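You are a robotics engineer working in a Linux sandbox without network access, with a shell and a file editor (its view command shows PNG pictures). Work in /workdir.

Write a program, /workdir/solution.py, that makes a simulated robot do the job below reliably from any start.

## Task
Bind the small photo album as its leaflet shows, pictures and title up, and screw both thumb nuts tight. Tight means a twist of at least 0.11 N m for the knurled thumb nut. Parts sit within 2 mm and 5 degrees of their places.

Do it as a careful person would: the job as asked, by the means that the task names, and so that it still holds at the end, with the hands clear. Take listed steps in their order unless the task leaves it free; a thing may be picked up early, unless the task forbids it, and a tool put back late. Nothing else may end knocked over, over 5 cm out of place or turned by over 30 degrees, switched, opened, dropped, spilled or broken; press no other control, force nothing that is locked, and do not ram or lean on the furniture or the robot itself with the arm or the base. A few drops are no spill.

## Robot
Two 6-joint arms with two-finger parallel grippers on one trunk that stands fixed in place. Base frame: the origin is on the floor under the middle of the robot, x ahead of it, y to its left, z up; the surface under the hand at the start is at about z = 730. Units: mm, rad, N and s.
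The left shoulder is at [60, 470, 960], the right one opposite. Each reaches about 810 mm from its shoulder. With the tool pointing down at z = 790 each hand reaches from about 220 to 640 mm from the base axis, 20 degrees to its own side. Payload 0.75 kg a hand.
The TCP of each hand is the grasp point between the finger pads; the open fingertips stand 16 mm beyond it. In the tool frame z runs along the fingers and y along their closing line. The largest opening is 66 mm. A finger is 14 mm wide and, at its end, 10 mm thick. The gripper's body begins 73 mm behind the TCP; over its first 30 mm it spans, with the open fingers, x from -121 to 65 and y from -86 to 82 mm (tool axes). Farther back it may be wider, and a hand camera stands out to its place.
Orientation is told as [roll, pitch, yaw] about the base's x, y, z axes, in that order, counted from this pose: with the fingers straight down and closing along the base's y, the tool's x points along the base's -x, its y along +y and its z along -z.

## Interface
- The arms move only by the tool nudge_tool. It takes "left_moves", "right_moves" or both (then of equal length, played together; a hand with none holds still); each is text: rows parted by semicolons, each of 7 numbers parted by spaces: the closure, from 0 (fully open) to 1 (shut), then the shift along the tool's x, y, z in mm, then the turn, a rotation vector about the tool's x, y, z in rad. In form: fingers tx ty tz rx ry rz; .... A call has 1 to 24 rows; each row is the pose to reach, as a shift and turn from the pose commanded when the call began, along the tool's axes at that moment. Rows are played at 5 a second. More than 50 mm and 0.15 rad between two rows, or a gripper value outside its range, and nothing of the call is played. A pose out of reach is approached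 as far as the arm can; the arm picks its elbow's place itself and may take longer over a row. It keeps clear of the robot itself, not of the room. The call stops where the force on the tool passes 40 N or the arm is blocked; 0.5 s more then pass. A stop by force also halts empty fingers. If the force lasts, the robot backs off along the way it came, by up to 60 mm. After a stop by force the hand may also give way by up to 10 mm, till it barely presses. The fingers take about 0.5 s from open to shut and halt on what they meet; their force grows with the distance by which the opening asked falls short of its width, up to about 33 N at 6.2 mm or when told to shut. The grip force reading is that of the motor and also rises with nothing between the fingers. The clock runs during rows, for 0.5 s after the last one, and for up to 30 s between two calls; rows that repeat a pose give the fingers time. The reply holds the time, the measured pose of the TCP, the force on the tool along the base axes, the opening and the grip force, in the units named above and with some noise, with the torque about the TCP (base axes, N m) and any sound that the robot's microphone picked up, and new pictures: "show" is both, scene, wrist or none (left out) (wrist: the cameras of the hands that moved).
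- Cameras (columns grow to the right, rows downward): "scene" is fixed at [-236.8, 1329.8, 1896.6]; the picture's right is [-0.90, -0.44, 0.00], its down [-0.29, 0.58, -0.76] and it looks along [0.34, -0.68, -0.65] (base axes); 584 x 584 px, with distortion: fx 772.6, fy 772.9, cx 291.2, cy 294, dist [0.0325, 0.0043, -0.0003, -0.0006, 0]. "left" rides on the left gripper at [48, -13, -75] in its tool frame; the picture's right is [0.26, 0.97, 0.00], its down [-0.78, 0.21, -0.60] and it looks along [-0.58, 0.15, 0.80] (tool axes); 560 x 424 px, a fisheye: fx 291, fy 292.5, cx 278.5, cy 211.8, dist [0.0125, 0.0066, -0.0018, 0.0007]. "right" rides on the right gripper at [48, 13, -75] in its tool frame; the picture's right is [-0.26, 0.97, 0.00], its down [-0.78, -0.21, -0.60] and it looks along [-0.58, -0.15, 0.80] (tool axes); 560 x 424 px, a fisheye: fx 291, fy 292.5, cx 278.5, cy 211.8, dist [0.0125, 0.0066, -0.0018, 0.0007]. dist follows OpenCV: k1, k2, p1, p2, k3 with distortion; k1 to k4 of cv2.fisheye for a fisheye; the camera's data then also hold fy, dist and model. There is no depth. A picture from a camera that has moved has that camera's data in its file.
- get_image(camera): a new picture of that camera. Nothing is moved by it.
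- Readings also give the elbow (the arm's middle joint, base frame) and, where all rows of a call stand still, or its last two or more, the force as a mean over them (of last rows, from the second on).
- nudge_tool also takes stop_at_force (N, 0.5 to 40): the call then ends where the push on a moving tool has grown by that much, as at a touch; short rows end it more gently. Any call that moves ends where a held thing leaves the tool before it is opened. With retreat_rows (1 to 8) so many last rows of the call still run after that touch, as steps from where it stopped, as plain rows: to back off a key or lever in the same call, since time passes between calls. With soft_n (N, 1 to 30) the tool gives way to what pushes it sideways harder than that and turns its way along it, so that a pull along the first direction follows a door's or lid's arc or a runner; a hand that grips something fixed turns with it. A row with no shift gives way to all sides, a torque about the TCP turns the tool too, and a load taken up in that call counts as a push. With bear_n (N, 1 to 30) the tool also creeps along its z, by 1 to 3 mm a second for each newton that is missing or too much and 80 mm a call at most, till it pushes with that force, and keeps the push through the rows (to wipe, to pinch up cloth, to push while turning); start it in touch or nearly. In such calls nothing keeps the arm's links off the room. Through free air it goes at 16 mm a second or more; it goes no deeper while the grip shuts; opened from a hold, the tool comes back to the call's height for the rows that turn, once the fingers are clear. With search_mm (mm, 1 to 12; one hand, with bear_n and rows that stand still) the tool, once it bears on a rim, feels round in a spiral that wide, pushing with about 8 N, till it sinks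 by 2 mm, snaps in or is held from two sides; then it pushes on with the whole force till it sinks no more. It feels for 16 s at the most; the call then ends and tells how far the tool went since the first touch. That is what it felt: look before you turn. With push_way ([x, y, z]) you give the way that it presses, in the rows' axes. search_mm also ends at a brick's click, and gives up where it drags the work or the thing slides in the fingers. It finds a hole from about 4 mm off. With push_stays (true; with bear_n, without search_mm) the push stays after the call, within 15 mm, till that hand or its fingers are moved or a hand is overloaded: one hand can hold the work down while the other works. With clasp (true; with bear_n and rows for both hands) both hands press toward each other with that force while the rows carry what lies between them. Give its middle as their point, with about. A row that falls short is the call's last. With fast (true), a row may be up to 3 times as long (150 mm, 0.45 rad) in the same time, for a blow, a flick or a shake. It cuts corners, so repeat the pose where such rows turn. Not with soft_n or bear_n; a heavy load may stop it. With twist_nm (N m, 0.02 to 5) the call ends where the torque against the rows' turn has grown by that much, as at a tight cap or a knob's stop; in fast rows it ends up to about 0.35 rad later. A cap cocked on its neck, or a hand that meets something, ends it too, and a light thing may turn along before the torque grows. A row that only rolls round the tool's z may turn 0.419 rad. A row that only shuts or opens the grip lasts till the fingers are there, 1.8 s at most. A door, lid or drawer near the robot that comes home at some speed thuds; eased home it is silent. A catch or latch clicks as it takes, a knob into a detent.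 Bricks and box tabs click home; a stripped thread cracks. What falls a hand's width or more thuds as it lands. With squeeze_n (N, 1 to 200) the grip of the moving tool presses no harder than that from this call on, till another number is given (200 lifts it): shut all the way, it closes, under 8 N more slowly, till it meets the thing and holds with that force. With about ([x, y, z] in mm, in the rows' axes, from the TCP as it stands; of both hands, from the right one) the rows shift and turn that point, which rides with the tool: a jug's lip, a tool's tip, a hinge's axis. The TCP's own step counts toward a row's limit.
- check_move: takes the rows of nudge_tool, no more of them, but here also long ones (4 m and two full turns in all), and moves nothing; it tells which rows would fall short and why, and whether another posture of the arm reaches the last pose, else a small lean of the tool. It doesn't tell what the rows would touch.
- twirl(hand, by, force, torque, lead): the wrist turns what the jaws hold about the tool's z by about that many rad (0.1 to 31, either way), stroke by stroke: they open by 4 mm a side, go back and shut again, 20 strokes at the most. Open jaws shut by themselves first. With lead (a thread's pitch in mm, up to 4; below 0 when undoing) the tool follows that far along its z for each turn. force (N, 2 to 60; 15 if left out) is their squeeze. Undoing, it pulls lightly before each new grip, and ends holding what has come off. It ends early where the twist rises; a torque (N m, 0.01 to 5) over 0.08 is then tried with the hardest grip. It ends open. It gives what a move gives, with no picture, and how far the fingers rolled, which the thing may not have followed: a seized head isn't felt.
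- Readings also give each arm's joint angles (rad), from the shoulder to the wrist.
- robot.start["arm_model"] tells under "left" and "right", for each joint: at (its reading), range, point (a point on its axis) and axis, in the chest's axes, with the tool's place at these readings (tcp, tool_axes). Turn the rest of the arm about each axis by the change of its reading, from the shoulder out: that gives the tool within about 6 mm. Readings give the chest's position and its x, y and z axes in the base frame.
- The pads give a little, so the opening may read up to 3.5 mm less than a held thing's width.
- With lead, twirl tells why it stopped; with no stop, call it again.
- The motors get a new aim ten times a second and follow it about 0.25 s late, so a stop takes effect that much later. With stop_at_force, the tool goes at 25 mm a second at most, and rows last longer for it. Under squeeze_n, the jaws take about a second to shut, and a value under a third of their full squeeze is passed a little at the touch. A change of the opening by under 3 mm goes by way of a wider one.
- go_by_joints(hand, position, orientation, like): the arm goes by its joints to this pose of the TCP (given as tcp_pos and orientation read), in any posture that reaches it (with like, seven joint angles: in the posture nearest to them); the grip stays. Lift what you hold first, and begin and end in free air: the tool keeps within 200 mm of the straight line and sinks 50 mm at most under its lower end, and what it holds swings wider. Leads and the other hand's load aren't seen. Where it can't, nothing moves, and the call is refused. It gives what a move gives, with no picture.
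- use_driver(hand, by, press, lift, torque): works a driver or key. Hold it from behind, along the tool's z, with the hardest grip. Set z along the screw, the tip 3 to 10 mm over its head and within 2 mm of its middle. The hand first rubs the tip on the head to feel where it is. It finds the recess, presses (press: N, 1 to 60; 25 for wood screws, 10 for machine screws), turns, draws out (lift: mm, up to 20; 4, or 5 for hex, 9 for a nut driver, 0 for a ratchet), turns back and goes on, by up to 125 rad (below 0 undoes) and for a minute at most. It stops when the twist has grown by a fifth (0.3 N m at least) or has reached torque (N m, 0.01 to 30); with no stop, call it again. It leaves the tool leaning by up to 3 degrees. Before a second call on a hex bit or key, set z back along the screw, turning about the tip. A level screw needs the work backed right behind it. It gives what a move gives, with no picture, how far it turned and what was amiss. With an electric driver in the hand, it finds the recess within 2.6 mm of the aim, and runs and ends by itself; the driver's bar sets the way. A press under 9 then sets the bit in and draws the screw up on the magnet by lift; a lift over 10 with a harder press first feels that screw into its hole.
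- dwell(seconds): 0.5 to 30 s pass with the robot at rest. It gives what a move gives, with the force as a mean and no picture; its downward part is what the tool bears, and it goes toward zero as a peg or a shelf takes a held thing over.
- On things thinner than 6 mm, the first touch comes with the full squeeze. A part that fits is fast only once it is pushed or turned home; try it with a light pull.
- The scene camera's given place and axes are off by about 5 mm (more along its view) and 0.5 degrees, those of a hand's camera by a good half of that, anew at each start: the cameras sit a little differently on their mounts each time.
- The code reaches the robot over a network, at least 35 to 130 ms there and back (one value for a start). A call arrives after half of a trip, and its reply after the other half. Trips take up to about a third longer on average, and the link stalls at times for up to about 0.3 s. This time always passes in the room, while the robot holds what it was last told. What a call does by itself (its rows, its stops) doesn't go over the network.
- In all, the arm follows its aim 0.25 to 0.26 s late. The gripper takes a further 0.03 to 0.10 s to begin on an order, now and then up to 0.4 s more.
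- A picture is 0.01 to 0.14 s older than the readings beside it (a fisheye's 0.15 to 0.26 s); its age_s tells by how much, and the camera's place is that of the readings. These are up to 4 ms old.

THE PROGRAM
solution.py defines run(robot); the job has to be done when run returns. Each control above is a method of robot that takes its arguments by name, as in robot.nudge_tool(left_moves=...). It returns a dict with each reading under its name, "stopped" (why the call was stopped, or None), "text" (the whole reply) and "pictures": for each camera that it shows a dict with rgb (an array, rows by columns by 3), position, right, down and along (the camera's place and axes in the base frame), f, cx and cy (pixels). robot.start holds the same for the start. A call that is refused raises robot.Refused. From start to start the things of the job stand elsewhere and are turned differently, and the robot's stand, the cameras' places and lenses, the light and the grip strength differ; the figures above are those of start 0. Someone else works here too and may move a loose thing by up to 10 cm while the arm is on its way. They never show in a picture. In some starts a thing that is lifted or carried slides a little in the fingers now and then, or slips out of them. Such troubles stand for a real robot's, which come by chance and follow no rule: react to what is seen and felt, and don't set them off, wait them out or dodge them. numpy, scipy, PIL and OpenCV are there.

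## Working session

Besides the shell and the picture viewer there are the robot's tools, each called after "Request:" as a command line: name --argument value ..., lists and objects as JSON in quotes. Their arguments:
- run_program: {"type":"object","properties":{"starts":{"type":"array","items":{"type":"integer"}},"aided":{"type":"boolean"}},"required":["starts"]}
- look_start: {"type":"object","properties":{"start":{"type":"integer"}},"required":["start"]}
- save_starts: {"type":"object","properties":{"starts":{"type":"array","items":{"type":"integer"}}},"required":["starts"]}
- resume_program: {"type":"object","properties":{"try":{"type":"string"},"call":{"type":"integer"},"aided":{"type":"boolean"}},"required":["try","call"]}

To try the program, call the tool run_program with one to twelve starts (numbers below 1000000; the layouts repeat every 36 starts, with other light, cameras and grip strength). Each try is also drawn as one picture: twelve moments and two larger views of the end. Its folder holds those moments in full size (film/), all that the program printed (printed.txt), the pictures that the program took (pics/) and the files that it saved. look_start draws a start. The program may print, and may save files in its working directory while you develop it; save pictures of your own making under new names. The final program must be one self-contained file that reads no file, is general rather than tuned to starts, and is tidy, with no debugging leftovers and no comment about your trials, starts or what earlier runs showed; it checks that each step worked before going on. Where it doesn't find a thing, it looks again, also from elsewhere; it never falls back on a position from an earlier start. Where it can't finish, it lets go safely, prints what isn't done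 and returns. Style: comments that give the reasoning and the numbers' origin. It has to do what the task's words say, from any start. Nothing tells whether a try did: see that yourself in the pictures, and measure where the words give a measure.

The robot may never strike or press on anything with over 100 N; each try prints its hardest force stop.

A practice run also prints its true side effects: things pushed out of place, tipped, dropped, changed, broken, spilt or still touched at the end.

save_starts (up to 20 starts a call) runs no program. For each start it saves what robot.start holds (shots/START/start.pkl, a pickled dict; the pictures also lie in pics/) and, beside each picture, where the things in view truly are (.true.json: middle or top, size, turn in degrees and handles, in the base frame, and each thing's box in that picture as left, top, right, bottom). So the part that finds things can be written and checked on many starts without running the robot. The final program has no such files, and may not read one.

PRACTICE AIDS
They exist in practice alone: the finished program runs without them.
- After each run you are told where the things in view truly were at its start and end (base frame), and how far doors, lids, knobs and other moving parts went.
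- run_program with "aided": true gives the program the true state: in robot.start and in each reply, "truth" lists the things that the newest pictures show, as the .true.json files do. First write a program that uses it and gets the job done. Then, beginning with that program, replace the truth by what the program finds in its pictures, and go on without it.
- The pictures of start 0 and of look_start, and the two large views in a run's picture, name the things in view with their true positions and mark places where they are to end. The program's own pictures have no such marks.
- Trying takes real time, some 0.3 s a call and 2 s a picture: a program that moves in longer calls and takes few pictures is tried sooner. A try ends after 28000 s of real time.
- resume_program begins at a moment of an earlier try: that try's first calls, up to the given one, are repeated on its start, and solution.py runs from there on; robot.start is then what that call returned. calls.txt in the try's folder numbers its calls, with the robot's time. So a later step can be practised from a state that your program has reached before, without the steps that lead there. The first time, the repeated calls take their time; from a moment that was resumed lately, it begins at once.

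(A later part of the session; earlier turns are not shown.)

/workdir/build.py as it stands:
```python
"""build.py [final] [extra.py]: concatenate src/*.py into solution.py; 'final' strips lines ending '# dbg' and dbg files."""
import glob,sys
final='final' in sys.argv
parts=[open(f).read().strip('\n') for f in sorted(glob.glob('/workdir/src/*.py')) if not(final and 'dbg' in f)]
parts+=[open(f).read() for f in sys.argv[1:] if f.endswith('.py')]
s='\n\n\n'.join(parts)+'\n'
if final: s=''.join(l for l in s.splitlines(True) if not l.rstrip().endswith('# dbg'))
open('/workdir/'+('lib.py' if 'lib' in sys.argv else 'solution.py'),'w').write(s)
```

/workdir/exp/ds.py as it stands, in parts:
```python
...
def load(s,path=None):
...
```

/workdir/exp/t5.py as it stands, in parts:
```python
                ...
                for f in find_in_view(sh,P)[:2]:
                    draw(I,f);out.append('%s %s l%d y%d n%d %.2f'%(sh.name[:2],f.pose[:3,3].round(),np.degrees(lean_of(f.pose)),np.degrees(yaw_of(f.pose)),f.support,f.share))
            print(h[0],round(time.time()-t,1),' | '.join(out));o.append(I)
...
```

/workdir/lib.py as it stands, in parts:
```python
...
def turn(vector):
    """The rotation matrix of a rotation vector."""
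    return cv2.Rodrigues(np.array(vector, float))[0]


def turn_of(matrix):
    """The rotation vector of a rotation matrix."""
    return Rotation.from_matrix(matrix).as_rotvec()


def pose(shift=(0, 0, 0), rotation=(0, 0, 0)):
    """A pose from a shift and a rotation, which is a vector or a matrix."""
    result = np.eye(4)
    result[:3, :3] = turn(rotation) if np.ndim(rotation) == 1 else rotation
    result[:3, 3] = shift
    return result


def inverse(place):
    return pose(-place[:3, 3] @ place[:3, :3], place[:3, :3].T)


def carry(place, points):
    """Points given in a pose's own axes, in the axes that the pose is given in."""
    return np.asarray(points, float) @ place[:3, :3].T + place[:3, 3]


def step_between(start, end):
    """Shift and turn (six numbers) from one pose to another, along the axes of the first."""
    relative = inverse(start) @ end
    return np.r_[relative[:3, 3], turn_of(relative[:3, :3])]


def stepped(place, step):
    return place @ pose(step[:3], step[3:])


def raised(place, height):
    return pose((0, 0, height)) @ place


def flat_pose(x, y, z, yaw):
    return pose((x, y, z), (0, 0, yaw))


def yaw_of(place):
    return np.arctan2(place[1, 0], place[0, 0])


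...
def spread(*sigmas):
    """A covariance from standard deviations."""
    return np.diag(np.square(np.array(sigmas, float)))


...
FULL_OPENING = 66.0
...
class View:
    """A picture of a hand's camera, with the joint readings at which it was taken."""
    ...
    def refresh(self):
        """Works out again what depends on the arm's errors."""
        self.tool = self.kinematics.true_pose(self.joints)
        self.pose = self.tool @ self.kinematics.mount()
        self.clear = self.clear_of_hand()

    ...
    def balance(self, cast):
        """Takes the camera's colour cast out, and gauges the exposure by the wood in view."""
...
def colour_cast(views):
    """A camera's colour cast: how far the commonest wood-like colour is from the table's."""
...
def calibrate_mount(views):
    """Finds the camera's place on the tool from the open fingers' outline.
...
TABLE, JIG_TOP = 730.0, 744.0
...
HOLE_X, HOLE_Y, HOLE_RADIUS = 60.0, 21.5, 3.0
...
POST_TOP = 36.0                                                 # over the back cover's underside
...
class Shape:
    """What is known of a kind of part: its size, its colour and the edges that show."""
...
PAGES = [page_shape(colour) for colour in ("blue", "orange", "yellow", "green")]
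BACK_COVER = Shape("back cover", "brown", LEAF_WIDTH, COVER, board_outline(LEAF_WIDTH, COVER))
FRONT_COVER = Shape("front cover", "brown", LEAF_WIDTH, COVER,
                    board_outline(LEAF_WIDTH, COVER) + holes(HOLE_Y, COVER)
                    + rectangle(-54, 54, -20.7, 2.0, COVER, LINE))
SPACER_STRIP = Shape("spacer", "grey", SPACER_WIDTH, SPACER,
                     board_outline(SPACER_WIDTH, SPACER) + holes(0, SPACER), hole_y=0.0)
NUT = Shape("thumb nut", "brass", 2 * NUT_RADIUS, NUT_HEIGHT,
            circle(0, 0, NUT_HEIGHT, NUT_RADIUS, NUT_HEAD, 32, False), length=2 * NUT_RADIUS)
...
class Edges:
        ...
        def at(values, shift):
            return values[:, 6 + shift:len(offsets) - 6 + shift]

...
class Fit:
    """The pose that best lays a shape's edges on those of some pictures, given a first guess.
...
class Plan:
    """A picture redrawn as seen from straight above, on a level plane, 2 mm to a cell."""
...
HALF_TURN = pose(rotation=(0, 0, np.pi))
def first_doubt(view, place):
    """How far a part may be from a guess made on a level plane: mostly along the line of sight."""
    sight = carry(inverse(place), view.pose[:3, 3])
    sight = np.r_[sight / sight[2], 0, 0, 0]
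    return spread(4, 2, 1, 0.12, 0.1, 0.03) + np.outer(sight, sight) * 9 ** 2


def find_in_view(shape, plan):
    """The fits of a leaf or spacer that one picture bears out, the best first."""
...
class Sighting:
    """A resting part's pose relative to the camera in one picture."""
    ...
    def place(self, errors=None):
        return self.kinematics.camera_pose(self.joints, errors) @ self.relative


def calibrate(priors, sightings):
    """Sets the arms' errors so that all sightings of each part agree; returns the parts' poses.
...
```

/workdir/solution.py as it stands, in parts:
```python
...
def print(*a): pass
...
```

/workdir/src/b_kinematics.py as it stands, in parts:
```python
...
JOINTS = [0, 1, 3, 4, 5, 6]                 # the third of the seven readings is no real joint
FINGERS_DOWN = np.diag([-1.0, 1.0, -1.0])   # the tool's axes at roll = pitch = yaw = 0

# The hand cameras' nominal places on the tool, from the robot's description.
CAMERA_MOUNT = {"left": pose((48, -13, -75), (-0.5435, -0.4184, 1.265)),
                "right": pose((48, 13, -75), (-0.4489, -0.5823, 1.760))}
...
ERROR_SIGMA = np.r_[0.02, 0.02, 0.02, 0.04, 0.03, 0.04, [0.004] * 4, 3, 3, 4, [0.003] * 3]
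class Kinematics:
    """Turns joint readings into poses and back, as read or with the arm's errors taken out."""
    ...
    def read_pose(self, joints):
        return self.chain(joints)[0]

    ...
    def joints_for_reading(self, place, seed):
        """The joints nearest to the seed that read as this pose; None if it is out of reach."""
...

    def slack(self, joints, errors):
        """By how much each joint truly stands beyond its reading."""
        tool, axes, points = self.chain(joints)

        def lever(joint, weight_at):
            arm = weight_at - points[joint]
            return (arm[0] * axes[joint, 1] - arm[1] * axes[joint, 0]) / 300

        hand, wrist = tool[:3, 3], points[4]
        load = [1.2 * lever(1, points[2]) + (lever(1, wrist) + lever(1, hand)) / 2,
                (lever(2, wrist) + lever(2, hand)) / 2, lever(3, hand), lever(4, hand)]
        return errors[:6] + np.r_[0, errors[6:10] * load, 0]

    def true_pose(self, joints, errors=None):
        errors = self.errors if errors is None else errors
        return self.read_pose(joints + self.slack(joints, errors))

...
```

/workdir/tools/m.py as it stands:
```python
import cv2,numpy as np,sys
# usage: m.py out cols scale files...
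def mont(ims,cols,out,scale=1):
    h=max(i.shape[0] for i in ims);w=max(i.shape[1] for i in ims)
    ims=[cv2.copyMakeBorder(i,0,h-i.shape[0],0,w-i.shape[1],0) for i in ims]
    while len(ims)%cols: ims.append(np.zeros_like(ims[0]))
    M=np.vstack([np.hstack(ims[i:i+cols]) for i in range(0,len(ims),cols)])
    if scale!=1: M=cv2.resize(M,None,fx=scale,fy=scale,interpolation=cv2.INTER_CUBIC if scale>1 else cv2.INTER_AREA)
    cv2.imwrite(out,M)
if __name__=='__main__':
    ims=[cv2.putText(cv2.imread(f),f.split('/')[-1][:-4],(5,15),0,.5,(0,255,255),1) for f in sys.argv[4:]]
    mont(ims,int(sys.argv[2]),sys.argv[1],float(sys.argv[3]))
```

```bash
cd /workdir && python3 - <<'E'
import re
p='src/b_kinematics.py';s=open(p).read()
s=s.replace('''    def slack(self, joints, errors):''','''    def joints_for(self, place):
        """The readings at which the tool truly stands at a pose; None if the arm can't take it."""
        def bearing(tool):
            wrist = carry(tool, (0, 0, -WRIST_TO_TCP)) - self.shoulder
            return np.arctan2(wrist[1], wrist[0]), np.linalg.norm(wrist)

        azimuth, distance = bearing(place)
        if not NEAREST < distance < FARTHEST:
            return None
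        swing = azimuth - bearing(self.tool)[0]
        joints = np.array([self.at[0] + swing * self.axes[0, 2], 0.4, 1.2, 0, 1.5, self.at[5]])
        joints[5] += (yaw_of(place) - yaw_of(self.tool) - swing) * np.sign(self.axes[5, 2])
        joints = self.joints_for_reading(place, joints)
        if joints is None:
            return None
        joints -= self.slack(joints, self.errors)
        joints[5] = (joints[5] + np.pi) % (2 * np.pi) - np.pi
        room = np.minimum(joints - self.limits[:, 0], self.limits[:, 1] - joints).min()
        return joints if room > 0.08 and joints[4] > 0.35 else None     # a straight wrist locks

    def slack(self, joints, errors):''')
s=s.replace('''
# The hand cameras' nominal''','''WRIST_TO_TCP = 200.0
NEAREST, FARTHEST = 200.0, 588.0            # the wrist's distance from the shoulder; stretched: 610

# The hand cameras' nominal''')
open(p,'w').write(s)
E
cat > src/g_arm.py <<'E'
# ------------------------------------------------------------------------------------ the arms

TRAVEL_HEIGHT = 860.0       # of the TCP: what it holds clears the posts by more than 60 mm
# While a joint turns, its aim leads it by this much (rad) to overcome its friction.
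FRICTION = np.array([1.5, 14.0, 4.5, 2.0, 3.5, 0.5]) / 1000


class Setback(Exception):
    """A step didn't work out as planned; the job looks afresh and tries again."""


def tool_pose(x, y, z, yaw, tilt=0.0):
    """Fingers down, the camera toward the yaw; a tilt lowers the camera's side."""
    return flat_pose(x, y, z, yaw + np.pi) @ pose(rotation=FINGERS_DOWN @ turn((0, -tilt, 0)))


class Arm:
    """Moves one hand to true poses, allowing for the arm's errors, its sag and its friction."""

    def __init__(self, robot, side):
        self.robot, self.side = robot, side
        self.kinematics = Kinematics(robot.start, side)
        self.read(robot.start)
        self.aim, self.sag = self.joints, np.zeros(6)
        self.closure, self.cast = 0.0, None

    def read(self, reply):
        # The tool's pose is read more finely than the joints are, so they are taken from it.
        rotation = Rotation.from_euler("xyz", reply[self.side + "_orientation"]).as_matrix()
        reading = pose(reply[self.side + "_tcp_pos"], rotation @ FINGERS_DOWN)
        joints = np.array(reply[self.side + "_joint angles"])[JOINTS]
        finer = self.kinematics.joints_for_reading(reading, joints)
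        self.joints = joints if finer is None else finer
        self.opening = reply[self.side + "_gripper_width"]

    @property
    def tool(self):
        return self.kinematics.true_pose(self.joints)

    def reaches(self, *places):
        return all(self.kinematics.joints_for(place) is not None for place in places)

    def joints_for(self, place):
        joints = self.kinematics.joints_for(place)
        if joints is None:
            raise Setback(f"the {self.side} hand can't reach {place[:3, 3].round()}")
        return joints

    def play(self, aims, **options):
        """Commands one row for each of the joints' aims. Rows count from the last command."""
        while len(aims):
            start = self.kinematics.read_pose(self.aim)
            steps = (step_between(start, self.kinematics.read_pose(aim)) for aim in aims[:24])
            steps = list(itertools.takewhile(lambda step: np.linalg.norm(step[3:]) < 2.6, steps))
            rows = ";".join(" ".join(f"{number:.5f}" for number in (self.closure, *step))
                            for step in steps)
            reply = self.robot.nudge_tool(**{self.side + "_moves": rows}, **options)
            self.aim, aims = aims[len(steps) - 1], aims[len(steps):]
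            self.read(reply)
            record(self, 'play', reply)  # dbg
            if reply["stopped"]:
                self.aim = self.joints + self.sag
                raise Setback(f"the {self.side} hand was stopped: {reply['stopped']}")
        return reply

    def follow(self, path, learn=True):
        """Takes the joints along a path. Their aims first take up the friction, then lead them."""
        before, travel = self.joints, path[-1] - self.joints
        moving = abs(travel) > 0.001
        lead = self.aim - before
        needed = np.where(moving, self.sag + FRICTION * np.sign(travel), self.aim - path[-1])
        self.play([joints + lead + (needed - lead) * min(1.0, (row + 1) / 2)
                   for row, joints in enumerate([before, *path])])
        if learn:
            moved = self.joints - before
            sag = self.aim - self.joints - FRICTION * np.sign(moved)
            self.sag = np.where(abs(moved) > 0.006, 0.3 * self.sag + 0.7 * sag, self.sag)
        record(self, 'follow', dict(before=before, goal=path[-1], learn=learn))  # dbg

    @staticmethod
    def eased(rows):
        """Shares of a way that set off and arrive gently, at most 1.6 / rows apart."""
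        rows = max(3, int(np.ceil(rows)))
        return (1 - np.cos(np.arange(1, rows + 1) * np.pi / rows)) / 2

    def glide(self, place, pace=20.0, learn=True):
        """Goes straight to a pose nearby, at about `pace` mm a row."""
        start = self.tool
        step = step_between(start, place)
        rows = max(np.linalg.norm(step[:3]) / pace, np.linalg.norm(step[3:]) / 0.07)
        path, last = [], self.joints
        for share in self.eased(rows):
            last = self.kinematics.joints_for_reading(stepped(start, step * share), last)
            if last is None:
                raise Setback(f"the {self.side} hand can't reach {place[:3, 3].round()}")
            path.append(last - self.kinematics.slack(last, self.kinematics.errors))
        self.follow(path, learn)

    def swing(self, goal):
        """Turns all joints evenly, which keeps a hand that points down at about its height."""
        way = [self.kinematics.read_pose(joints) for joints in np.linspace(self.joints, goal, 9)]
        steps = np.array([step_between(*pair) for pair in itertools.pairwise(way)])
        rows = 8 * np.linalg.norm(steps.reshape(-1, 2, 3) / [[27], [0.082]], axis=2).max()
        self.follow([self.joints + (goal - self.joints) * share for share in self.eased(rows)])

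    def rise(self, height=TRAVEL_HEIGHT):
        missing = height - self.tool[2, 3]
        if missing > 10:
            self.glide(raised(self.tool, missing))

    def travel(self, place):
        """Goes to a pose by way of the travelling height."""
        above = raised(place, max(0.0, TRAVEL_HEIGHT - place[2, 3]))
        goal = self.joints_for(above)
        self.rise()
        self.swing(goal)
        if above[2, 3] > place[2, 3]:
            self.glide(place)

    def park(self):
        """Draws the hand back to its own side, clear of the work and of the other arm."""
        side = np.sign(self.kinematics.shoulder[1])
        self.travel(tool_pose(330, side * 500, 980, np.pi))

    def grip(self, opening, **options):
        self.closure = np.clip(1 - opening / FULL_OPENING, 0, 1)
        self.play([self.aim] * 3, **options)

    def look(self):
        """A picture, taken after the arm has had time to come to rest."""
        picture = self.play([self.aim] * 2, show="wrist")["pictures"][self.side]
        view = View(self.kinematics, picture, self.joints, self.opening)
        if self.cast is not None:
            view.balance(self.cast)
        record(self, 'look', view)  # dbg
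        return view
E
cat > src/y_dbg.py <<'E'
import pickle, time, sys, os, types, io
LOG = []
LIVE = [None]


def say(*a):
    if LIVE[0] is None or getattr(LIVE[0], 'offline', False):
        print(*a)
    else:
        with open('say.txt', 'a') as f:
            print('[%d %.0fs]' % (LIVE[0].n, time.process_time()), *a, file=f)


def record(arm, what, data):
    if what == 'look':
        data.number = LIVE[0].n
    elif what == 'follow':
        LOG.append(dict(n=LIVE[0].n, h=arm.side, aim=arm.aim, q=arm.joints, sag=arm.sag, **data))


class Tap:
    """Logs the replies (without pictures' pixels) so that a try can be replayed offline."""
    def __init__(self, robot, n=0):
        self.robot, self.n, self.start, self.Refused = robot, n, robot.start, robot.Refused
        LIVE[0] = self
        np.set_printoptions(precision=2, suppress=True, linewidth=200)
        self.keep('start', {}, robot.start)

    def keep(self, name, args, reply):
        slim = dict(reply, pictures={k: {a: b for a, b in p.items() if a != 'rgb'} for k, p in (reply.get('pictures') or {}).items()})
        with open('calls.pkl', 'ab') as f:
            pickle.dump((self.n, name, args, slim), f)

    def __getattr__(self, name):
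        def call(**args):
            reply = getattr(self.robot, name)(**args)
            self.n += 1
            self.keep(name, args, reply)
            if reply.get('stopped') or name != 'nudge_tool':
                say(name, reply['text'].split('\n')[0][:400], reply.get('stopped'))
            return reply
        return call


def named():
    return {k: v for k, v in [(s.name, s) for s in globals().values() if isinstance(s, Shape)] + [(s.name, s) for s in PAGES]
            + [(k, v) for k, v in globals().items() if isinstance(v, type) and v.__module__ == Shape.__module__]}


def freeze(obj, path):
    names = {id(v): k for k, v in named().items()}

    class P(pickle.Pickler):
        def persistent_id(self, o):
            if o is LIVE[0]:
                return 'robot'
            if isinstance(o, np.ndarray) and o.shape[:2] == (424, 560):
                return 'picture'
            return names.get(id(o))
    with open(path, 'wb') as f:
        P(f).dump(obj)


def thaw(path):
    names = dict(named(), robot=LIVE[0], picture=None)

    class U(pickle.Unpickler):
        def persistent_load(self, k):
            return names[k]
    with open(path, 'rb') as f:
        return U(f).load()
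E
cat > exp/x1.py <<'E'
def name2shape(n):
    for sh in PAGES:
        if n.startswith(sh.colour): return sh
    return {'album front cover':FRONT_COVER,'album back cover':BACK_COVER,'album spacer':SPACER_STRIP,'knurled thumb nut':NUT}.get(n)
def run(robot):
    robot=Tap(robot);T=[t for t in robot.start['truth'] if name2shape(t['name'])]
    TT={name2shape(t['name']):t for t in T};jx,jy=TT[BACK_COVER]['centre'][:2]
    A={h:Arm(robot,h) for h in('left','right')};S=[];P={}
    A['right'].park()
    for h,a in A.items():
        sg=1 if h=='left' else -1
        L=[(jx,jy+200,930,np.pi,0),(jx+120,jy+150,930,np.pi,0),(jx+150,jy+80,930,np.pi/2,.2),(jx+90,jy+200,920,0.5,0),(jx,jy+20,880,np.pi/2,0),(jx,jy+40,860,np.pi/2,.3),(jx+30,jy+10,880,-np.pi/2,-.2),(jx+50,jy,900,np.pi,0)] if sg>0 else \
          [(jx+100,jy-200,930,np.pi,0),(jx+150,jy-200,930,-np.pi/2,0),(jx+150,jy-120,930,-np.pi/2,.3),(jx+60,jy-130,920,-0.5,0),(jx,jy-40,880,-np.pi/2,.2),(jx,jy-30,860,-np.pi/2,.4),(jx,jy-30,880,np.pi/2,-.3),(jx+50,jy-120,900,np.pi,0)]
        V=[]
        for l in L:
            if a.reaches(tool_pose(*l)): a.travel(tool_pose(*l));V.append(a.look())
            else: say('no reach',l)
        a.park();k=a.kinematics
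        k.errors[10:],MI=calibrate_mount(V)
        I=np.diag(ERROR_SIGMA**-2.);I[10:,10:]=np.linalg.inv(np.linalg.inv(MI)+spread(.3,.3,.3,.001,.001,.001));P[k]=(k.errors.copy(),I)
        for v in V: v.refresh()
        a.cast=colour_cast(V)
        for v in V:
            v.balance(a.cast);Pl=Plan(v,747)
            for sh in PAGES+[FRONT_COVER,BACK_COVER]:
                for f in find_in_view(sh,Pl):
                    if np.linalg.norm(f.pose[:2,3]-TT[sh]['centre'][:2])<45:
                        if sh is BACK_COVER and f.pose[1,0]>0: f=Fit(sh,[v],f.pose@HALF_TURN,first_doubt(v,f.pose@HALF_TURN))
                        if np.cos(yaw_of(f.pose)-np.radians(TT[sh]['yaw']))>.9: S.append(Sighting(sh,f));break
    pl=calibrate(P,S)
    say(len(S),'misfit',np.percentile([x.misfit for x in S],[50,80,95]),[(sh.name,p[:3,3]) for sh,p in pl.items()])
    freeze((A,pl,T,P,S),'state.pkl');pickle.dump(LOG,open('moves.pkl','wb'))
    print(robot.n)
E
python3 build.py exp/x1.py && python3 - <<'E'
import runpy,pickle,numpy as np,time
g=runpy.run_path('/workdir/solution.py');st=pickle.load(open('/workdir/shots/0/start.pkl','rb'))
for h,y in(('left',200),('right',-200)):
    K=g['Kinematics'](st,h)
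    for yaw in(3.14,1.57,-1.57,.3):
        for t in (0,.5):
            p=g['tool_pose'](400,y,800,yaw,t);t0=time.time();q=K.joints_for(p)
            print(h,yaw,t,None if q is None else (q.round(2),g['step_between'](p,K.true_pose(q)).round(3)),round(time.time()-t0,4), g['carry'](p,(48,0,-75)).round())
E
```

```text
left 3.14 0 (array([0.67, 0.53, 1.72, 0.  , 0.89, 0.67]), array([ 0.009,  0.007,  0.003, -0.   ,  0.   , -0.   ])) 0.0053 [352. 200. 875.]
left 3.14 0.5 (array([ 0.84,  0.42,  2.04, -0.87,  0.48,  1.58]), array([ 0.011,  0.009, -0.001, -0.   ,  0.   ,  0.   ])) 0.0056 [322. 200. 843.]
left 1.57 0 (array([ 0.67,  0.53,  1.72, -0.  ,  0.89, -0.9 ]), array([ 0.007, -0.009,  0.003,  0.   ,  0.   ,  0.   ])) 0.0044 [400. 248. 875.]
left 1.57 0.5 (array([ 0.47,  0.46,  1.96,  0.81,  0.63, -1.74]), array([ 0.008, -0.01 ,  0.   ,  0.   ,  0.   , -0.   ])) 0.0051 [400. 278. 843.]
left -1.57 0 (array([0.67, 0.53, 1.72, 0.  , 0.88, 2.24]), array([-0.007,  0.009,  0.003, -0.   , -0.   , -0.   ])) 0.0038 [400. 152. 875.]
left -1.57 0.5 (array([ 0.82,  0.75,  1.39, -0.34,  1.38,  2.52]), array([-0.003,  0.005,  0.004, -0.   , -0.   ,  0.   ])) 0.004 [400. 122. 843.]
left 0.3 0 (array([ 0.67,  0.53,  1.72, -0.  ,  0.88, -2.17]), array([-0.006, -0.009,  0.003,  0.   , -0.   ,  0.   ])) 0.0044 [446. 214. 875.]
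left 0.3 0.5 (array([ 0.51,  0.74,  1.42,  0.36,  1.35, -2.48]), array([-0.003, -0.005,  0.003,  0.   , -0.   , -0.   ])) 0.0041 [475. 223. 843.]
right 3.14 0 (array([0.67, 0.53, 1.72, 0.  , 0.89, 0.67]), array([ 0.009, -0.007,  0.003,  0.   ,  0.   ,  0.   ])) 0.0042 [ 352. -200.  875.]
right 3.14 0.5 (array([ 0.84,  0.42,  2.04, -0.87,  0.48,  1.58]), array([ 0.011, -0.009, -0.001,  0.   ,  0.   , -0.   ])) 0.0051 [ 322. -200.  843.]
right 1.57 0 (array([0.67, 0.53, 1.72, 0.  , 0.88, 2.24]), array([-0.007, -0.009,  0.003,  0.   , -0.   ,  0.   ])) 0.0042 [ 400. -152.  875.]
right 1.57 0.5 (array([ 0.82,  0.75,  1.39, -0.34,  1.38,  2.52]), array([-0.003, -0.005,  0.004,  0.   , -0.   , -0.   ])) 0.0041 [ 400. -122.  843.]
right -1.57 0 (array([ 0.67,  0.53,  1.72, -0.  ,  0.89, -0.9 ]), array([ 0.007,  0.009,  0.003, -0.   ,  0.   , -0.   ])) 0.0043 [ 400. -248.  875.]
right -1.57 0.5 (array([ 0.47,  0.46,  1.96,  0.81,  0.63, -1.75]), array([ 0.008,  0.01 ,  0.   , -0.   ,  0.   ,  0.   ])) 0.0052 [ 400. -278.  843.]
right 0.3 0 (array([ 0.67,  0.53,  1.72, -0.  ,  0.88, -2.77]), array([-0.01 ,  0.004,  0.003, -0.   , -0.   , -0.   ])) 0.0044 [ 446. -186.  875.]
right 0.3 0.5 (array([ 0.6 ,  0.83,  1.24,  0.14,  1.55, -2.88]), array([-0.004,  0.002,  0.004, -0.   , -0.   ,  0.   ])) 0.0041 [ 475. -177.  843.]
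```

Request:
run_program --starts '[0]' --aided true

```text
start 0: the program ran to its end; ended at 108 s after 38 calls; force stops 0; side effects: none; picture: runs/009_start0/film.png
truly, at the start (base frame, mm): blue album page middle [280.0, 319.0, 750.0], turned 104.0 degrees; album spacer middle [252.0, 415.0, 747.0], turned 119.0 degrees; orange album page middle [477.0, -94.0, 748.0], turned -1.0 degrees; album spacer middle [310.0, 339.0, 748.0], turned 78.0 degrees; yellow album page middle [498.0, 200.0, 748.0], turned -179.0 degrees; album spacer middle [386.0, 404.0, 747.0], turned -27.0 degrees; green album page middle [479.0, -5.0, 748.0], turned -1.0 degrees; album spacer middle [382.0, 458.0, 731.0], turned 164.0 degrees; album front cover middle [482.0, 84.0, 748.0], turned -1.0 degrees; knurled thumb nut middle [355.0, 30.0, 737.0], turned 93.0 degrees; knurled thumb nut middle [361.0, -63.0, 737.0], turned -36.0 degrees; album back cover middle [285.0, 100.0, 762.0], turned -90.0 degrees; spacer rest middle [322.0, 365.0, 738.0], turned 2.0 degrees; page rest middle [482.0, 84.0, 738.0], turned -91.0 degrees; album leaflet middle [735.0, 147.0, 863.0], turned -90.0 degrees; pink mailer right inner wall middle [320.0, 518.0, 731.0], turned to -0.0 degrees (shut 90.0, open 0.0)
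truly, at the end (base frame, mm): blue album page middle [280.0, 319.0, 750.0], turned 104.0 degrees; album spacer middle [252.0, 415.0, 747.0], turned 119.0 degrees; orange album page middle [477.0, -94.0, 748.0], turned -1.0 degrees; album spacer middle [310.0, 339.0, 748.0], turned 78.0 degrees; yellow album page middle [498.0, 200.0, 748.0], turned -179.0 degrees; album spacer middle [386.0, 404.0, 747.0], turned -27.0 degrees; green album page middle [479.0, -5.0, 748.0], turned -1.0 degrees; album spacer middle [382.0, 458.0, 731.0], turned 164.0 degrees; album front cover middle [482.0, 84.0, 748.0], turned -1.0 degrees; knurled thumb nut middle [355.0, 30.0, 737.0], turned 93.0 degrees; knurled thumb nut middle [361.0, -63.0, 737.0], turned -36.0 degrees; pink mailer right inner wall middle [320.0, 518.0, 731.0], turned to -0.0 degrees (shut 90.0, open 0.0); pink mailer right wall top middle [320.0, 548.0, 731.0], turned to -0.0 degrees (shut 90.0, open 0.0); pink mailer right outer wall middle [320.0, 579.0, 731.0], turned to -0.0 degrees (shut 90.0, open 0.0); pink mailer right back ear middle [395.0, 589.0, 731.0], turned to 0.0 degrees (shut 90.0, open 0.0); pink mailer right front ear middle [244.0, 589.0, 731.0], turned to -0.0 degrees (shut 90.0, open 0.0)
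truly, parts that move: pink mailer right inner wall turns from 90 (shut) to 0 (open) degrees: -0 at the start, -0 to -0 on the way, -0 at the end; pink mailer right wall top turns from 90 (shut) to 0 (open) degrees: -0 at the start, -0 to -0 on the way, -0 at the end; pink mailer right outer wall turns from 90 (shut) to 0 (open) degrees: -0 at the start, -0 to -0 on the way, -0 at the end; pink mailer right back ear turns from 90 (shut) to 0 (open) degrees: 0 at the start, 0 to 0 on the way, 0 at the end; pink mailer right front ear turns from 90 (shut) to 0 (open) degrees: -0 at the start, -0 to -0 on the way, -0 at the end
54 misfit [ 2.14  4.86 18.74] [('green page', array([477.7 ,  -0.39, 745.64])), ('orange page', array([476.34, -89.51, 745.36])), ('yellow page', array([493.96, 204.91, 745.1 ])), ('back cover', array([282.06, 102.94, 743.87])), ('front cover', array([480.36,  89.23, 744.92])), ('blue page', array([274.57, 322.24, 747.02]))]
38
```

```bash
cd /workdir && cat > exp/x2.py <<'E'
def grasp_pose(flip,offset,tilt,depth):
    return tool_pose(flip*offset,0,-depth+7*abs(np.sin(tilt)),0 if flip>0 else np.pi,tilt)@pose((0,0,-16))
def show(p): return np.r_[p[:3,3],np.degrees(turn_of(p[:3,:3]@turn((0,0,-yaw_of(p))))[:2]),np.degrees(yaw_of(p))]
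def sb(a,b):
    s=step_between(a,b);return np.r_[s[:3],np.degrees(s[3:])]
def refit(sh,views,p,cov=spread(3,3,3,.05,.05,.04)):
    f=Fit(sh,views,p,cov);say('  fit',sh.name,show(f.pose),'n%d %.2f'%(f.support,f.share),'sd',np.sqrt(np.diag(f.covariance))*[1,1,1,57,57,57]);return f.pose
def pick(a,sh,p,G,cov=spread(3,3,3,.05,.05,.04)):
    a.grip(min(66,sh.width+16))
    a.travel(raised(p@G,90));v0=a.look();p=refit(sh,[v0],p,cov)
    a.glide(raised(p@G,35));v=a.look();p=refit(sh,[v0,v],p)
    for h in(14,0):
        a.glide(raised(p@G,h),8,learn=h>0);say('  at',h,sb(raised(p@G,h),a.tool))
    a.grip(0);say('  closed',a.opening,sb(p@G,a.tool));v=a.look();p=refit(sh,[v],p);say('  in hand',sb(inverse(G),inverse(a.tool)@p))
    H=inverse(a.tool)@p
    a.glide(raised(a.tool,40),8);v=a.look();p=refit(sh,[v],a.tool@H);say('  lifted, slid',sb(H,inverse(a.tool)@p),a.opening)
    return inverse(a.tool)@p
def put(a,sh,H,jig,z):
    seat=jig@pose((0,HOLE_Y-sh.hole_y,0));seat=flat_pose(*seat[:2,3],JIG_TOP,yaw_of(seat))
    if sh is SPACER_STRIP and a.flip: seat=seat@HALF_TURN
    at=lambda h:raised(seat,h)@inverse(H)
    a.travel(at(POST_TOP+40));v=a.look();p=refit(sh,[v],a.tool@H);say('  carried, slid',sb(H,inverse(a.tool)@p),a.opening);H=inverse(a.tool)@p
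    for h in(24,12,3):
        a.glide(at(POST_TOP+h),5);say('  over',h,sb(raised(seat,POST_TOP+h),a.tool@H))
    a.look()
    a.glide(at(POST_TOP-8),3,learn=False);say('  in',sb(raised(seat,POST_TOP-8),a.tool@H));v=a.look();p=refit(sh,[v],a.tool@H);say('  slid',sb(H,inverse(a.tool)@p),a.opening)
    a.glide(at(z+(7 if sh is SPACER_STRIP else 1)),4,learn=False);say('  down',sb(raised(seat,z),a.tool@H));v=a.look();p=refit(sh,[v],a.tool@H);say('  slid',sb(H,inverse(a.tool)@p),a.opening)
    a.grip(min(66,sh.width+9));a.look();a.glide(raised(a.tool,45),8);a.grip(66);v=a.look();p=refit(sh,[v],raised(seat,z));say('  PLACED',sb(raised(seat,z),p))
def run(robot):
    robot=Tap(robot,38);A,pl,T,P,S=thaw('/workdir/runs/009_start0/state.pkl');a=A['left'];jig=pl[BACK_COVER]
    off=np.array([-4,4,0])
    def tp(x,y):
        t=min((t for t in T if 'spacer' in t['name']),key=lambda t:np.hypot(t['centre'][0]-x,t['centre'][1]-y));return flat_pose(*(t['centre']+off-(0,0,1.5)),np.radians(t['yaw']))
    big=spread(5,5,4,.05,.05,.04)
    try:
        put(a,PAGES[0],pick(a,PAGES[0],pl[PAGES[0]],grasp_pose(1,20,0,3)),jig,4)
        a.flip=False
        put(a,SPACER_STRIP,pick(a,SPACER_STRIP,tp(386,404),grasp_pose(-1,20,0,3),big),jig,6)
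        put(a,PAGES[2],pick(a,PAGES[2],pl[PAGES[2]],grasp_pose(1,15,0.3,3)),jig,9)
        put(a,SPACER_STRIP,pick(a,SPACER_STRIP,tp(382,458),grasp_pose(1,25,0,3),big),jig,11)
        put(a,FRONT_COVER,pick(a,FRONT_COVER,pl[FRONT_COVER],grasp_pose(-1,15,0.1,3)),jig,14)
    except Setback as e: say('SETBACK',e)
    freeze((A,pl,T,P,S),'state.pkl');pickle.dump(LOG,open('moves.pkl','wb'))
    print(robot.n)
E
python3 build.py exp/x2.py
```

```text
(no output)
```

Request:
resume_program --try "009_start0" --call 38

```text
start 0: the program ran to its end; ended at 351 s after 152 calls; force stops 0; side effects: none; picture: runs/010_start0/film.png
truly, at the start (base frame, mm): blue album page middle [280.0, 319.0, 750.0], turned 104.0 degrees; album spacer middle [252.0, 415.0, 747.0], turned 119.0 degrees; orange album page middle [477.0, -94.0, 748.0], turned -1.0 degrees; album spacer middle [310.0, 339.0, 748.0], turned 78.0 degrees; yellow album page middle [498.0, 200.0, 748.0], turned -179.0 degrees; album spacer middle [386.0, 404.0, 747.0], turned -27.0 degrees; green album page middle [479.0, -5.0, 748.0], turned -1.0 degrees; album spacer middle [382.0, 458.0, 731.0], turned 164.0 degrees; album front cover middle [482.0, 84.0, 748.0], turned -1.0 degrees; knurled thumb nut middle [355.0, 30.0, 737.0], turned 93.0 degrees; knurled thumb nut middle [361.0, -63.0, 737.0], turned -36.0 degrees; album back cover middle [285.0, 100.0, 762.0], turned -90.0 degrees; spacer rest middle [322.0, 365.0, 738.0], turned 2.0 degrees; page rest middle [482.0, 84.0, 738.0], turned -91.0 degrees; album leaflet middle [735.0, 147.0, 863.0], turned -90.0 degrees; pink mailer right inner wall middle [320.0, 518.0, 731.0], turned to -0.0 degrees (shut 90.0, open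 0.0)
truly, at the end (base frame, mm): blue album page middle [285.0, 100.0, 750.0], turned -90.0 degrees; album spacer middle [250.0, 480.0, 740.0], turned 124.0 degrees; orange album page middle [477.0, -94.0, 748.0], turned -1.0 degrees; album spacer middle [282.0, 346.0, 745.0], turned 50.0 degrees; yellow album page middle [286.0, 101.0, 755.0], turned -90.0 degrees; green album page middle [479.0, -5.0, 748.0], turned -1.0 degrees; album front cover middle [285.0, 101.0, 760.0], turned -90.0 degrees; knurled thumb nut middle [355.0, 30.0, 737.0], turned 93.0 degrees; knurled thumb nut middle [361.0, -63.0, 737.0], turned -36.0 degrees; album back cover middle [286.0, 100.0, 762.0], turned -90.0 degrees; page rest middle [482.0, 84.0, 738.0], turned -91.0 degrees; spacer rest middle [308.0, 406.0, 738.0], turned -33.0 degrees; pink mailer right inner wall middle [320.0, 519.0, 732.0], turned to 0.0 degrees (shut 90.0, open 0.0); pink mailer right wall top middle [320.0, 549.0, 732.0], turned to -0.0 degrees (shut 90.0, open 0.0); album leaflet middle [735.0, 147.0, 863.0], turned -90.0 degrees
truly, parts that move: pink mailer right inner wall turns from 90 (shut) to 0 (open) degrees: -0 at the start, -0 to -0 on the way, 0 at the end; pink mailer right wall top turns from 90 (shut) to 0 (open) degrees: -0 at the start, -0 to -0 on the way, -0 at the end; pink mailer right outer wall turns from 90 (shut) to 0 (open) degrees: -0 at the start, -0 to -0 on the way, 0 at the end; pink mailer right back ear turns from 90 (shut) to 0 (open) degrees: 0 at the start, 0 to 0 on the way, 0 at the end; pink mailer right front ear turns from 90 (shut) to 0 (open) degrees: -0 at the start, -0 to -0 on the way, -0 at the end
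78 164.1 ] n40 0.90 sd [0.15 0.33 1.53 2.26 1.38 0.3 ]
  lifted, slid [ 0.08  0.21  0.83  0.09 -0.91  0.21] 13.8
  fit spacer [306.2  100.93 821.81  -0.53  -0.33 -89.2 ] n27 0.61 sd [0.16 0.36 1.67 2.53 1.5  0.32]
  carried, slid [-0.03  0.06 -0.18 -0.17 -0.44 -0.09] 13.7
  over 24 [ 0.91 -0.39  0.56  0.27 -0.33  0.45]
  over 12 [-0.98 -0.78 -0.43 -0.12  0.15  0.53]
  over 3 [-0.33 -0.42 -0.84 -0.13  0.14  0.5 ]
  in [ 0.21  0.48  0.72 -0.09 -0.1   0.36]
  fit spacer [303.93 103.26 771.93   0.16   0.39 -89.05] n29 0.65 sd [0.16 0.37 1.76 2.4  1.51 0.32]
  slid [ 0.07  0.   -0.36 -0.24  0.15 -0.11] 13.7
  down [-0.07  0.8   7.79  0.18  0.01  0.05]
  fit spacer [304.53 102.82 761.88   0.12   0.05 -89.3 ] n33 0.76 sd [0.15 0.38 1.8  2.45 1.51 0.32]
  slid [ 0.12 -0.12 -0.44 -0.23  0.22 -0.05] 13.7
  fit spacer [305.03 102.93 754.98   0.01   0.79 -89.28] n88 0.79 sd [0.24 0.08 0.74 2.22 0.61 0.08]
  PLACED [ 0.29  1.46 -0.02 -0.79  0.02  0.02]
  fit front cover [479.44  89.5  744.6   -0.64  -0.08  -0.97] n140 0.80 sd [0.23 0.08 0.42 0.82 0.33 0.1 ]
  fit front cover [479.29  89.5  745.33  -0.67  -0.    -0.97] n268 0.76 sd [0.15 0.04 0.19 0.45 0.16 0.06]
  at 14 [-1.82 -1.55 -2.1   0.1  -0.17  0.48]
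  at 0 [ 0.07 -0.41  1.07 -0.   -0.05  0.35]
  closed 56.7 [ 0.64 -0.21  1.71 -0.01  0.06  0.23]
  fit front cover [479.28  89.76 745.87  -0.58  -0.04  -1.01] n118 0.70 sd [0.15 0.05 0.13 0.35 0.1  0.06]
  in hand [ 0.47  0.53  2.33  0.06 -0.1   0.19]
  fit front cover [475.88  92.44 773.24   0.14   0.92  -0.99] n117 0.70 sd [0.15 0.05 0.13 0.36 0.11 0.06]
  lifted, slid [-0.09 -0.01  0.01 -0.02  0.04  0.02] 56.7
  fit front cover [283.22 102.31 822.57   3.11  -0.31 -89.5 ] n121 0.71 sd [0.13 0.05 0.12 0.34 0.1  0.06]
  carried, slid [-0.11 -0.05 -2.67 -0.38  3.6  -0.15] 56.7
  over 24 [ 0.2   0.79  1.05  0.33  0.06 -0.46]
  over 12 [-0.38  0.65 -0.09  0.23 -0.1  -0.23]
  over 3 [-1.45 -1.57 -1.89 -0.5   0.17 -0.21]
  in [-0.66  0.62  1.2   0.01  0.19  0.09]
  fit front cover [282.65 103.66 773.26  -0.08   0.32 -89.14] n114 0.68 sd [0.15 0.05 0.12 0.37 0.1  0.06]
  slid [-0.06 -0.02  0.26 -0.34 -0.26  0.06] 56.7
  down [-0.32  0.79  3.92 -0.08  0.2   0.17]
  fit front cover [282.81 103.41 762.11  -0.16   0.3  -89.09] n114 0.68 sd [0.15 0.05 0.12 0.37 0.11 0.06]
  slid [-0.15 -0.04  0.28 -0.28 -0.3   0.03] 56.7
  fit front cover [283.24 103.03 758.2    0.19   0.79 -89.49] n126 0.71 sd [0.18 0.06 0.25 0.58 0.18 0.08]
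  PLACED [-0.07  1.18  0.2  -0.79  0.2  -0.19]
190
```

```bash
cd /workdir && cat runs/010_start0/say.txt | cut -c1-170 | head -75; ls runs/010_start0/pics | grep png | tr '\n' ' '
```

```text
059_left.png 061_left.png 066_left.png 068_left.png 075_left.png 080_left.png 082_left.png 085_left.png 087_left.png 090_left.png 098_left.png 100_left.png 104_left.png 107_left.png 111_left.png 116_left.png 118_left.png 120_left.png 123_left.png 126_left.png 132_left.png 134_left.png 138_left.png 141_left.png 145_left.png 150_left.png 152_left.png 154_left.png 156_left.png 160_left.png 166_left.png 169_left.png 173_left.png 175_left.png 180_left.png 184_left.png 186_left.png 188_left.png 190_left.png 194_left.png 199_left.png 202_left.png 206_left.png 208_left.png 213_left.png 217_left.png 219_left.png 221_left.png 223_left.png 227_left.png cat: runs/010_start0/say.txt: No such file or directory
```

View /workdir/runs/010_start0/film.png

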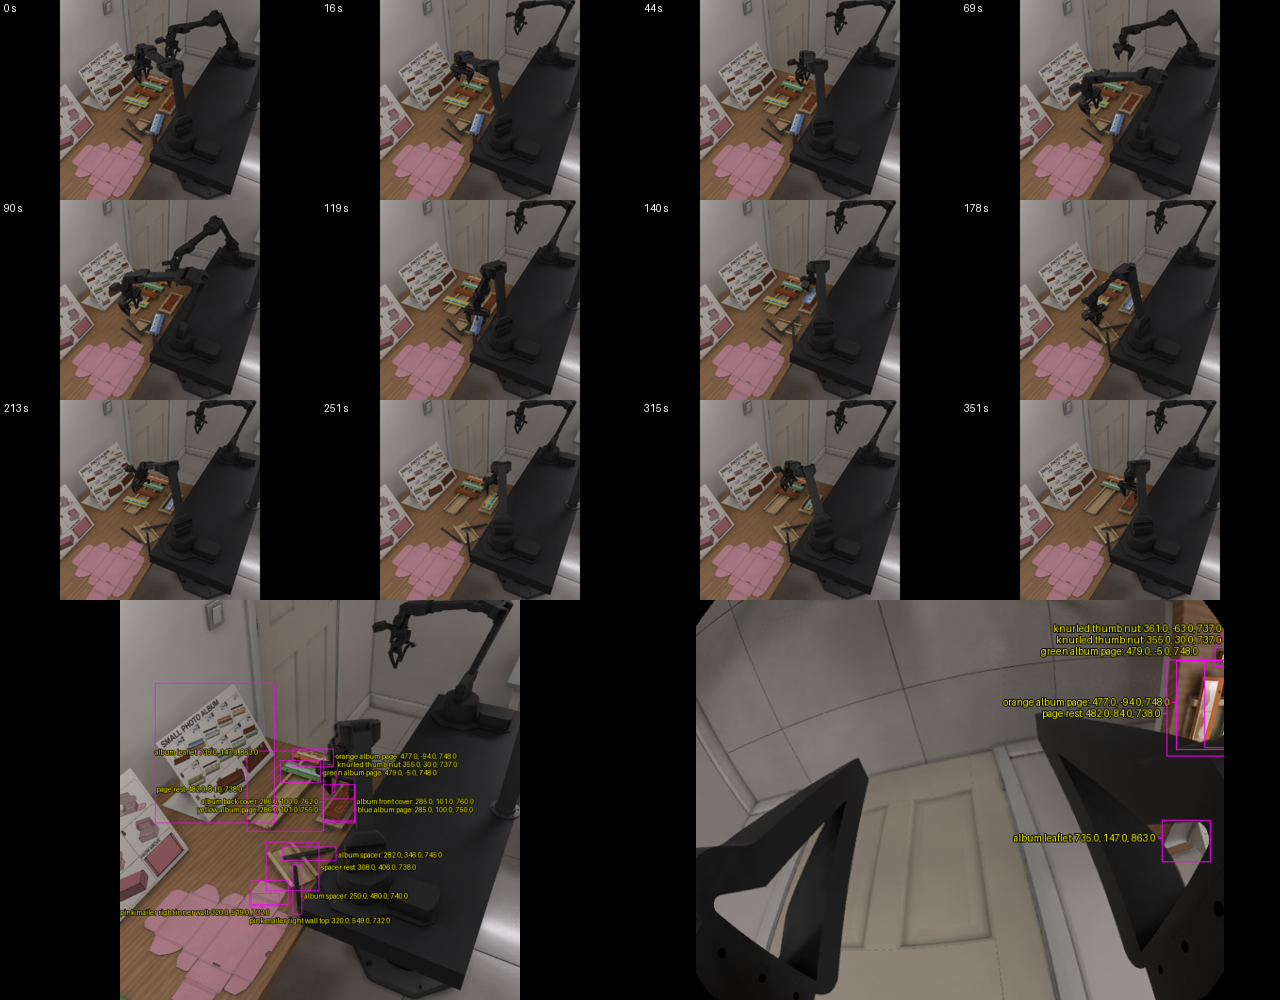

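```bash
cd /workdir && sed -i "s/getattr(LIVE\[0\], 'offline', False)/LIVE[0].__dict__.get('offline')/" src/y_dbg.py && cut -c1-130 runs/010_start0/printed.txt | head -82; cd runs/010_start0/pics; python3 /workdir/tools/m.py /workdir/view/a.png 4 0.8 {059,061,066,068,075,080,082,085,087,090,098,100,104,107,111,116}_left.png
```

```text
  fit blue page [275.15 321.74 747.44   1.98  -2.67 104.7 ] n163 0.88 sd [0.13 0.06 0.31 0.72 0.28 0.07]
  fit blue page [275.37 321.5  747.74   1.98  -2.48 104.64] n301 0.81 sd [0.09 0.04 0.16 0.43 0.16 0.05]
  at 14 [ 0.07 -0.23  0.97  0.1   0.05 -0.06]
  at 0 [ 0.64  0.61 -1.79  0.24 -0.15 -0.56]
  closed 57.0 [-0.22  0.83 -2.07 -0.   -0.35  0.  ]
  fit blue page [277.22 319.8  749.19  -0.54   1.15 105.28] n135 0.80 sd [0.1  0.05 0.13 0.32 0.12 0.05]
  in hand [-1.64 -0.52 -0.78  4.22  1.09  0.68]
  fit blue page [275.88 319.94 787.91  -0.63   1.15 105.44] n136 0.80 sd [0.1  0.05 0.13 0.31 0.12 0.05]
  lifted, slid [-0.06 -0.   -0.07  0.02 -0.01 -0.01] 57.0
  fit blue page [283.27 101.62 820.92   0.12  -0.17 -89.58] n135 0.79 sd [0.1  0.05 0.13 0.32 0.12 0.05]
  carried, slid [-0.18 -0.01 -0.12 -0.11  0.02 -0.04] 57.0
  over 24 [ 0.51  1.14 -0.07  0.27 -0.08  0.07]
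  over 12 [-0.13  0.36  0.17  0.25 -0.04  0.09]
  over 3 [-1.08 -0.24 -0.19  0.11 -0.01  0.06]
  in [-1.26 -0.47 -0.81 -0.21  0.48  0.08]
  fit blue page [281.38 104.16 770.75   0.26   0.15 -89.24] n138 0.81 sd [0.09 0.05 0.13 0.31 0.12 0.05]
  slid [ 0.03  0.01  0.16  0.07 -0.21 -0.02] 57.0
  down [ 0.18  0.21  4.2  -0.06  0.1   0.27]
  fit blue page [282.4  102.67 752.02   0.13  -0.02 -88.9 ] n131 0.77 sd [0.11 0.05 0.14 0.32 0.13 0.06]
  slid [-0.11 -0.03 -0.09  0.08  0.03  0.01] 57.0
  fit blue page [283.35 102.6  748.16  -0.53  -1.44 -89.63] n142 0.80 sd [0.13 0.06 0.23 0.5  0.21 0.07]
  PLACED [ 0.35  1.29  0.16  1.43 -0.54 -0.33]
  fit spacer [381.55 407.37 744.65  -0.66   0.09 -26.04] n92 0.84 sd [0.33 0.12 1.12 2.39 0.86 0.12]
  fit spacer [381.95 407.22 744.86  -1.     0.4  -25.96] n178 0.82 sd [0.2  0.09 0.53 2.01 0.38 0.08]
  at 14 [ 1.68 -3.03  0.91  0.29  0.66  0.31]
  at 0 [-1.71 -1.3  -1.07  0.04 -0.27  0.53]
  closed 13.9 [-1.09 -1.34  0.21  0.03 -0.05  0.24]
  fit spacer [381.3  405.94 745.38   0.21   0.76 -26.98] n35 0.88 sd [0.17 0.36 1.49 2.29 1.51 0.36]
  in hand [-1.22 -0.06  0.68  0.95  0.91 -0.77]
  fit spacer [380.72 407.81 784.2    0.77   0.18 -27.17] n38 0.94 sd [0.15 0.33 1.45 2.26 1.46 0.33]
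  lifted, slid [ 0.14  0.08 -0.02  0.74 -0.36  0.11] 13.8
  fit spacer [308.05 104.15 820.68   0.42  -1.79 -89.59] n36 0.88 sd [0.16 0.32 1.5  2.25 1.51 0.32]
  carried, slid [ 0.01  0.14 -0.19  0.7   0.1   0.19] 13.8
  over 24 [-1.62  3.34  0.4   0.93  0.49 -0.61]
  over 12 [-0.3   1.44  0.03  0.22 -0.04 -0.39]
  over 3 [-0.47  1.03 -0.48  0.09  0.11 -0.19]
  in [-0.75  0.63  0.29 -0.11  0.31 -0.22]
  fit spacer [304.07 104.29 772.4    0.33  -0.88 -89.39] n33 0.81 sd [0.21 0.29 1.54 2.54 1.52 0.29]
  slid [-0.23 -0.    0.31  1.    0.02  0.13] 13.8
  down [-0.19  0.64  7.23 -0.07  0.16  0.14]
  fit spacer [304.18 103.79 756.98   0.36  -0.93 -88.98] n33 0.77 sd [0.2  0.29 1.52 2.43 1.51 0.29]
  slid [-0.29 -0.01  0.25  1.    0.18  0.17] 13.8
  fit spacer [303.66 103.38 750.21   0.12  -1.12 -89.07] n86 0.79 sd [0.31 0.07 0.82 2.2  0.64 0.08]
  PLACED [-0.17  0.11  0.21  1.13  0.1   0.22]
  fit yellow page [ 494.26  205.2   744.96   -0.84    0.15 -178.23] n117 0.80 sd [0.37 0.09 0.48 0.79 0.37 0.11]
  fit yellow page [ 494.26  205.13  745.51   -1.31    0.31 -178.23] n237 0.78 sd [0.19 0.05 0.2  0.4  0.17 0.06]
  at 14 [-1.41 -1.37  0.06  0.2  -0.53  0.03]
  at 0 [-0.54 -0.43 -1.51  0.15 -0.11  0.08]
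  closed 56.7 [ 0.    0.13 -1.1   0.45  0.26  0.18]
  fit yellow page [ 494.72  205.33  744.76   -2.84    0.04 -178.56] n89 0.73 sd [0.14 0.05 0.13 0.39 0.14 0.06]
  in hand [-0.88 -0.33 -1.69  1.15  0.5   0.07]
  fit yellow page [ 490.76  206.06  778.15   -2.72    0.96 -178.27] n86 0.71 sd [0.14 0.05 0.13 0.4  0.14 0.06]
  lifted, slid [-0.   -0.01  0.03  0.09  0.1   0.  ] 56.7
  fit yellow page [283.02 101.34 821.72  -0.15  -0.01 -89.46] n82 0.67 sd [0.13 0.06 0.13 0.44 0.14 0.06]
  carried, slid [ 0.01  0.03 -0.07 -0.34  0.03 -0.02] 56.7
  over 24 [ 1.32  1.39  1.79 -0.01 -0.39 -0.33]
  over 12 [-1.46  1.67  0.56  0.14  0.12 -0.29]
  over 3 [-1.63  0.14  0.22  0.09  0.45  0.1 ]
  in [-1.1   0.03 -0.29 -0.04  0.43 -0.02]
  fit yellow page [282.18 103.83 771.37   0.29   0.01 -89.32] n83 0.68 sd [0.14 0.06 0.13 0.43 0.14 0.06]
  slid [-0.03  0.    0.02  0.03 -0.03  0.  ] 56.7
  down [-0.38  0.09  1.88  0.08  0.19  0.13]
  fit yellow page [282.14 103.16 754.61   0.17  -0.18 -89.18] n83 0.68 sd [0.14 0.06 0.13 0.42 0.14 0.06]
  slid [-0.04 -0.    0.03  0.1  -0.02 -0.01] 56.7
  fit yellow page [282.3  103.25 753.14  -0.21  -1.07 -89.3 ] n116 0.73 sd [0.23 0.06 0.24 0.54 0.21 0.07]
  PLACED [-0.31  0.25  0.14  1.06 -0.22  0.  ]
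  fit spacer [375.22 461.85 729.54  -1.06   0.83 164.49] n97 0.86 sd [0.25 0.12 1.04 2.4  0.8  0.12]
  fit spacer [375.39 461.92 729.77  -1.6    0.92 164.46] n189 0.84 sd [0.14 0.08 0.47 2.   0.37 0.07]
  at 14 [ 0.83 -1.29  1.39  0.12  0.45  0.19]
  at 0 [-0.16 -1.2  -3.22  0.29 -0.17  0.02]
  closed 13.9 [ 0.04  3.58 -3.33 -0.01 -0.45 -0.38]
  fit spacer [377.59 465.84 728.27  -0.37  -0.2  164.79] n38 0.83 sd [0.18 0.35 1.66 2.36 1.47 0.31]
  in hand [-0.98 -0.66 -4.89 -1.47  0.3  -0.07]
  fit spacer [376.53 461.91 768.67  -0.31   0.78 164.1 ] n40 0.90 sd [0.15 0.33 1.53 2.26 1.38 0.3 ]
  lifted, slid [ 0.08  0.21  0.83  0.09 -0.91  0.21] 13.8
  fit spacer [306.2  100.93 821.81  -0.53  -0.33 -89.2 ] n27 0.61 sd [0.16 0.36 1.67 2.53 1.5  0.32]
  carried, slid [-0.03  0.06 -0.18 -0.17 -0.44 -0.09] 13.7
  over 24 [ 0.91 -0.39  0.56  0.27 -0.33  0.45]
  over 12 [-0.98 -0.78 -0.43 -0.12  0.15  0.53]
  over 3 [-0.33 -0.42 -0.84 -0.13  0.14  0.5 ]
  in [ 0.21  0.48  0.72 -0.09 -0.1   0.36]
  fit spacer [303.93 103.26 771.93   0.16   0.39 -89.05] n29 0.65 sd [0.16 0.37 1.76 2.4  1.51 0.32]
```

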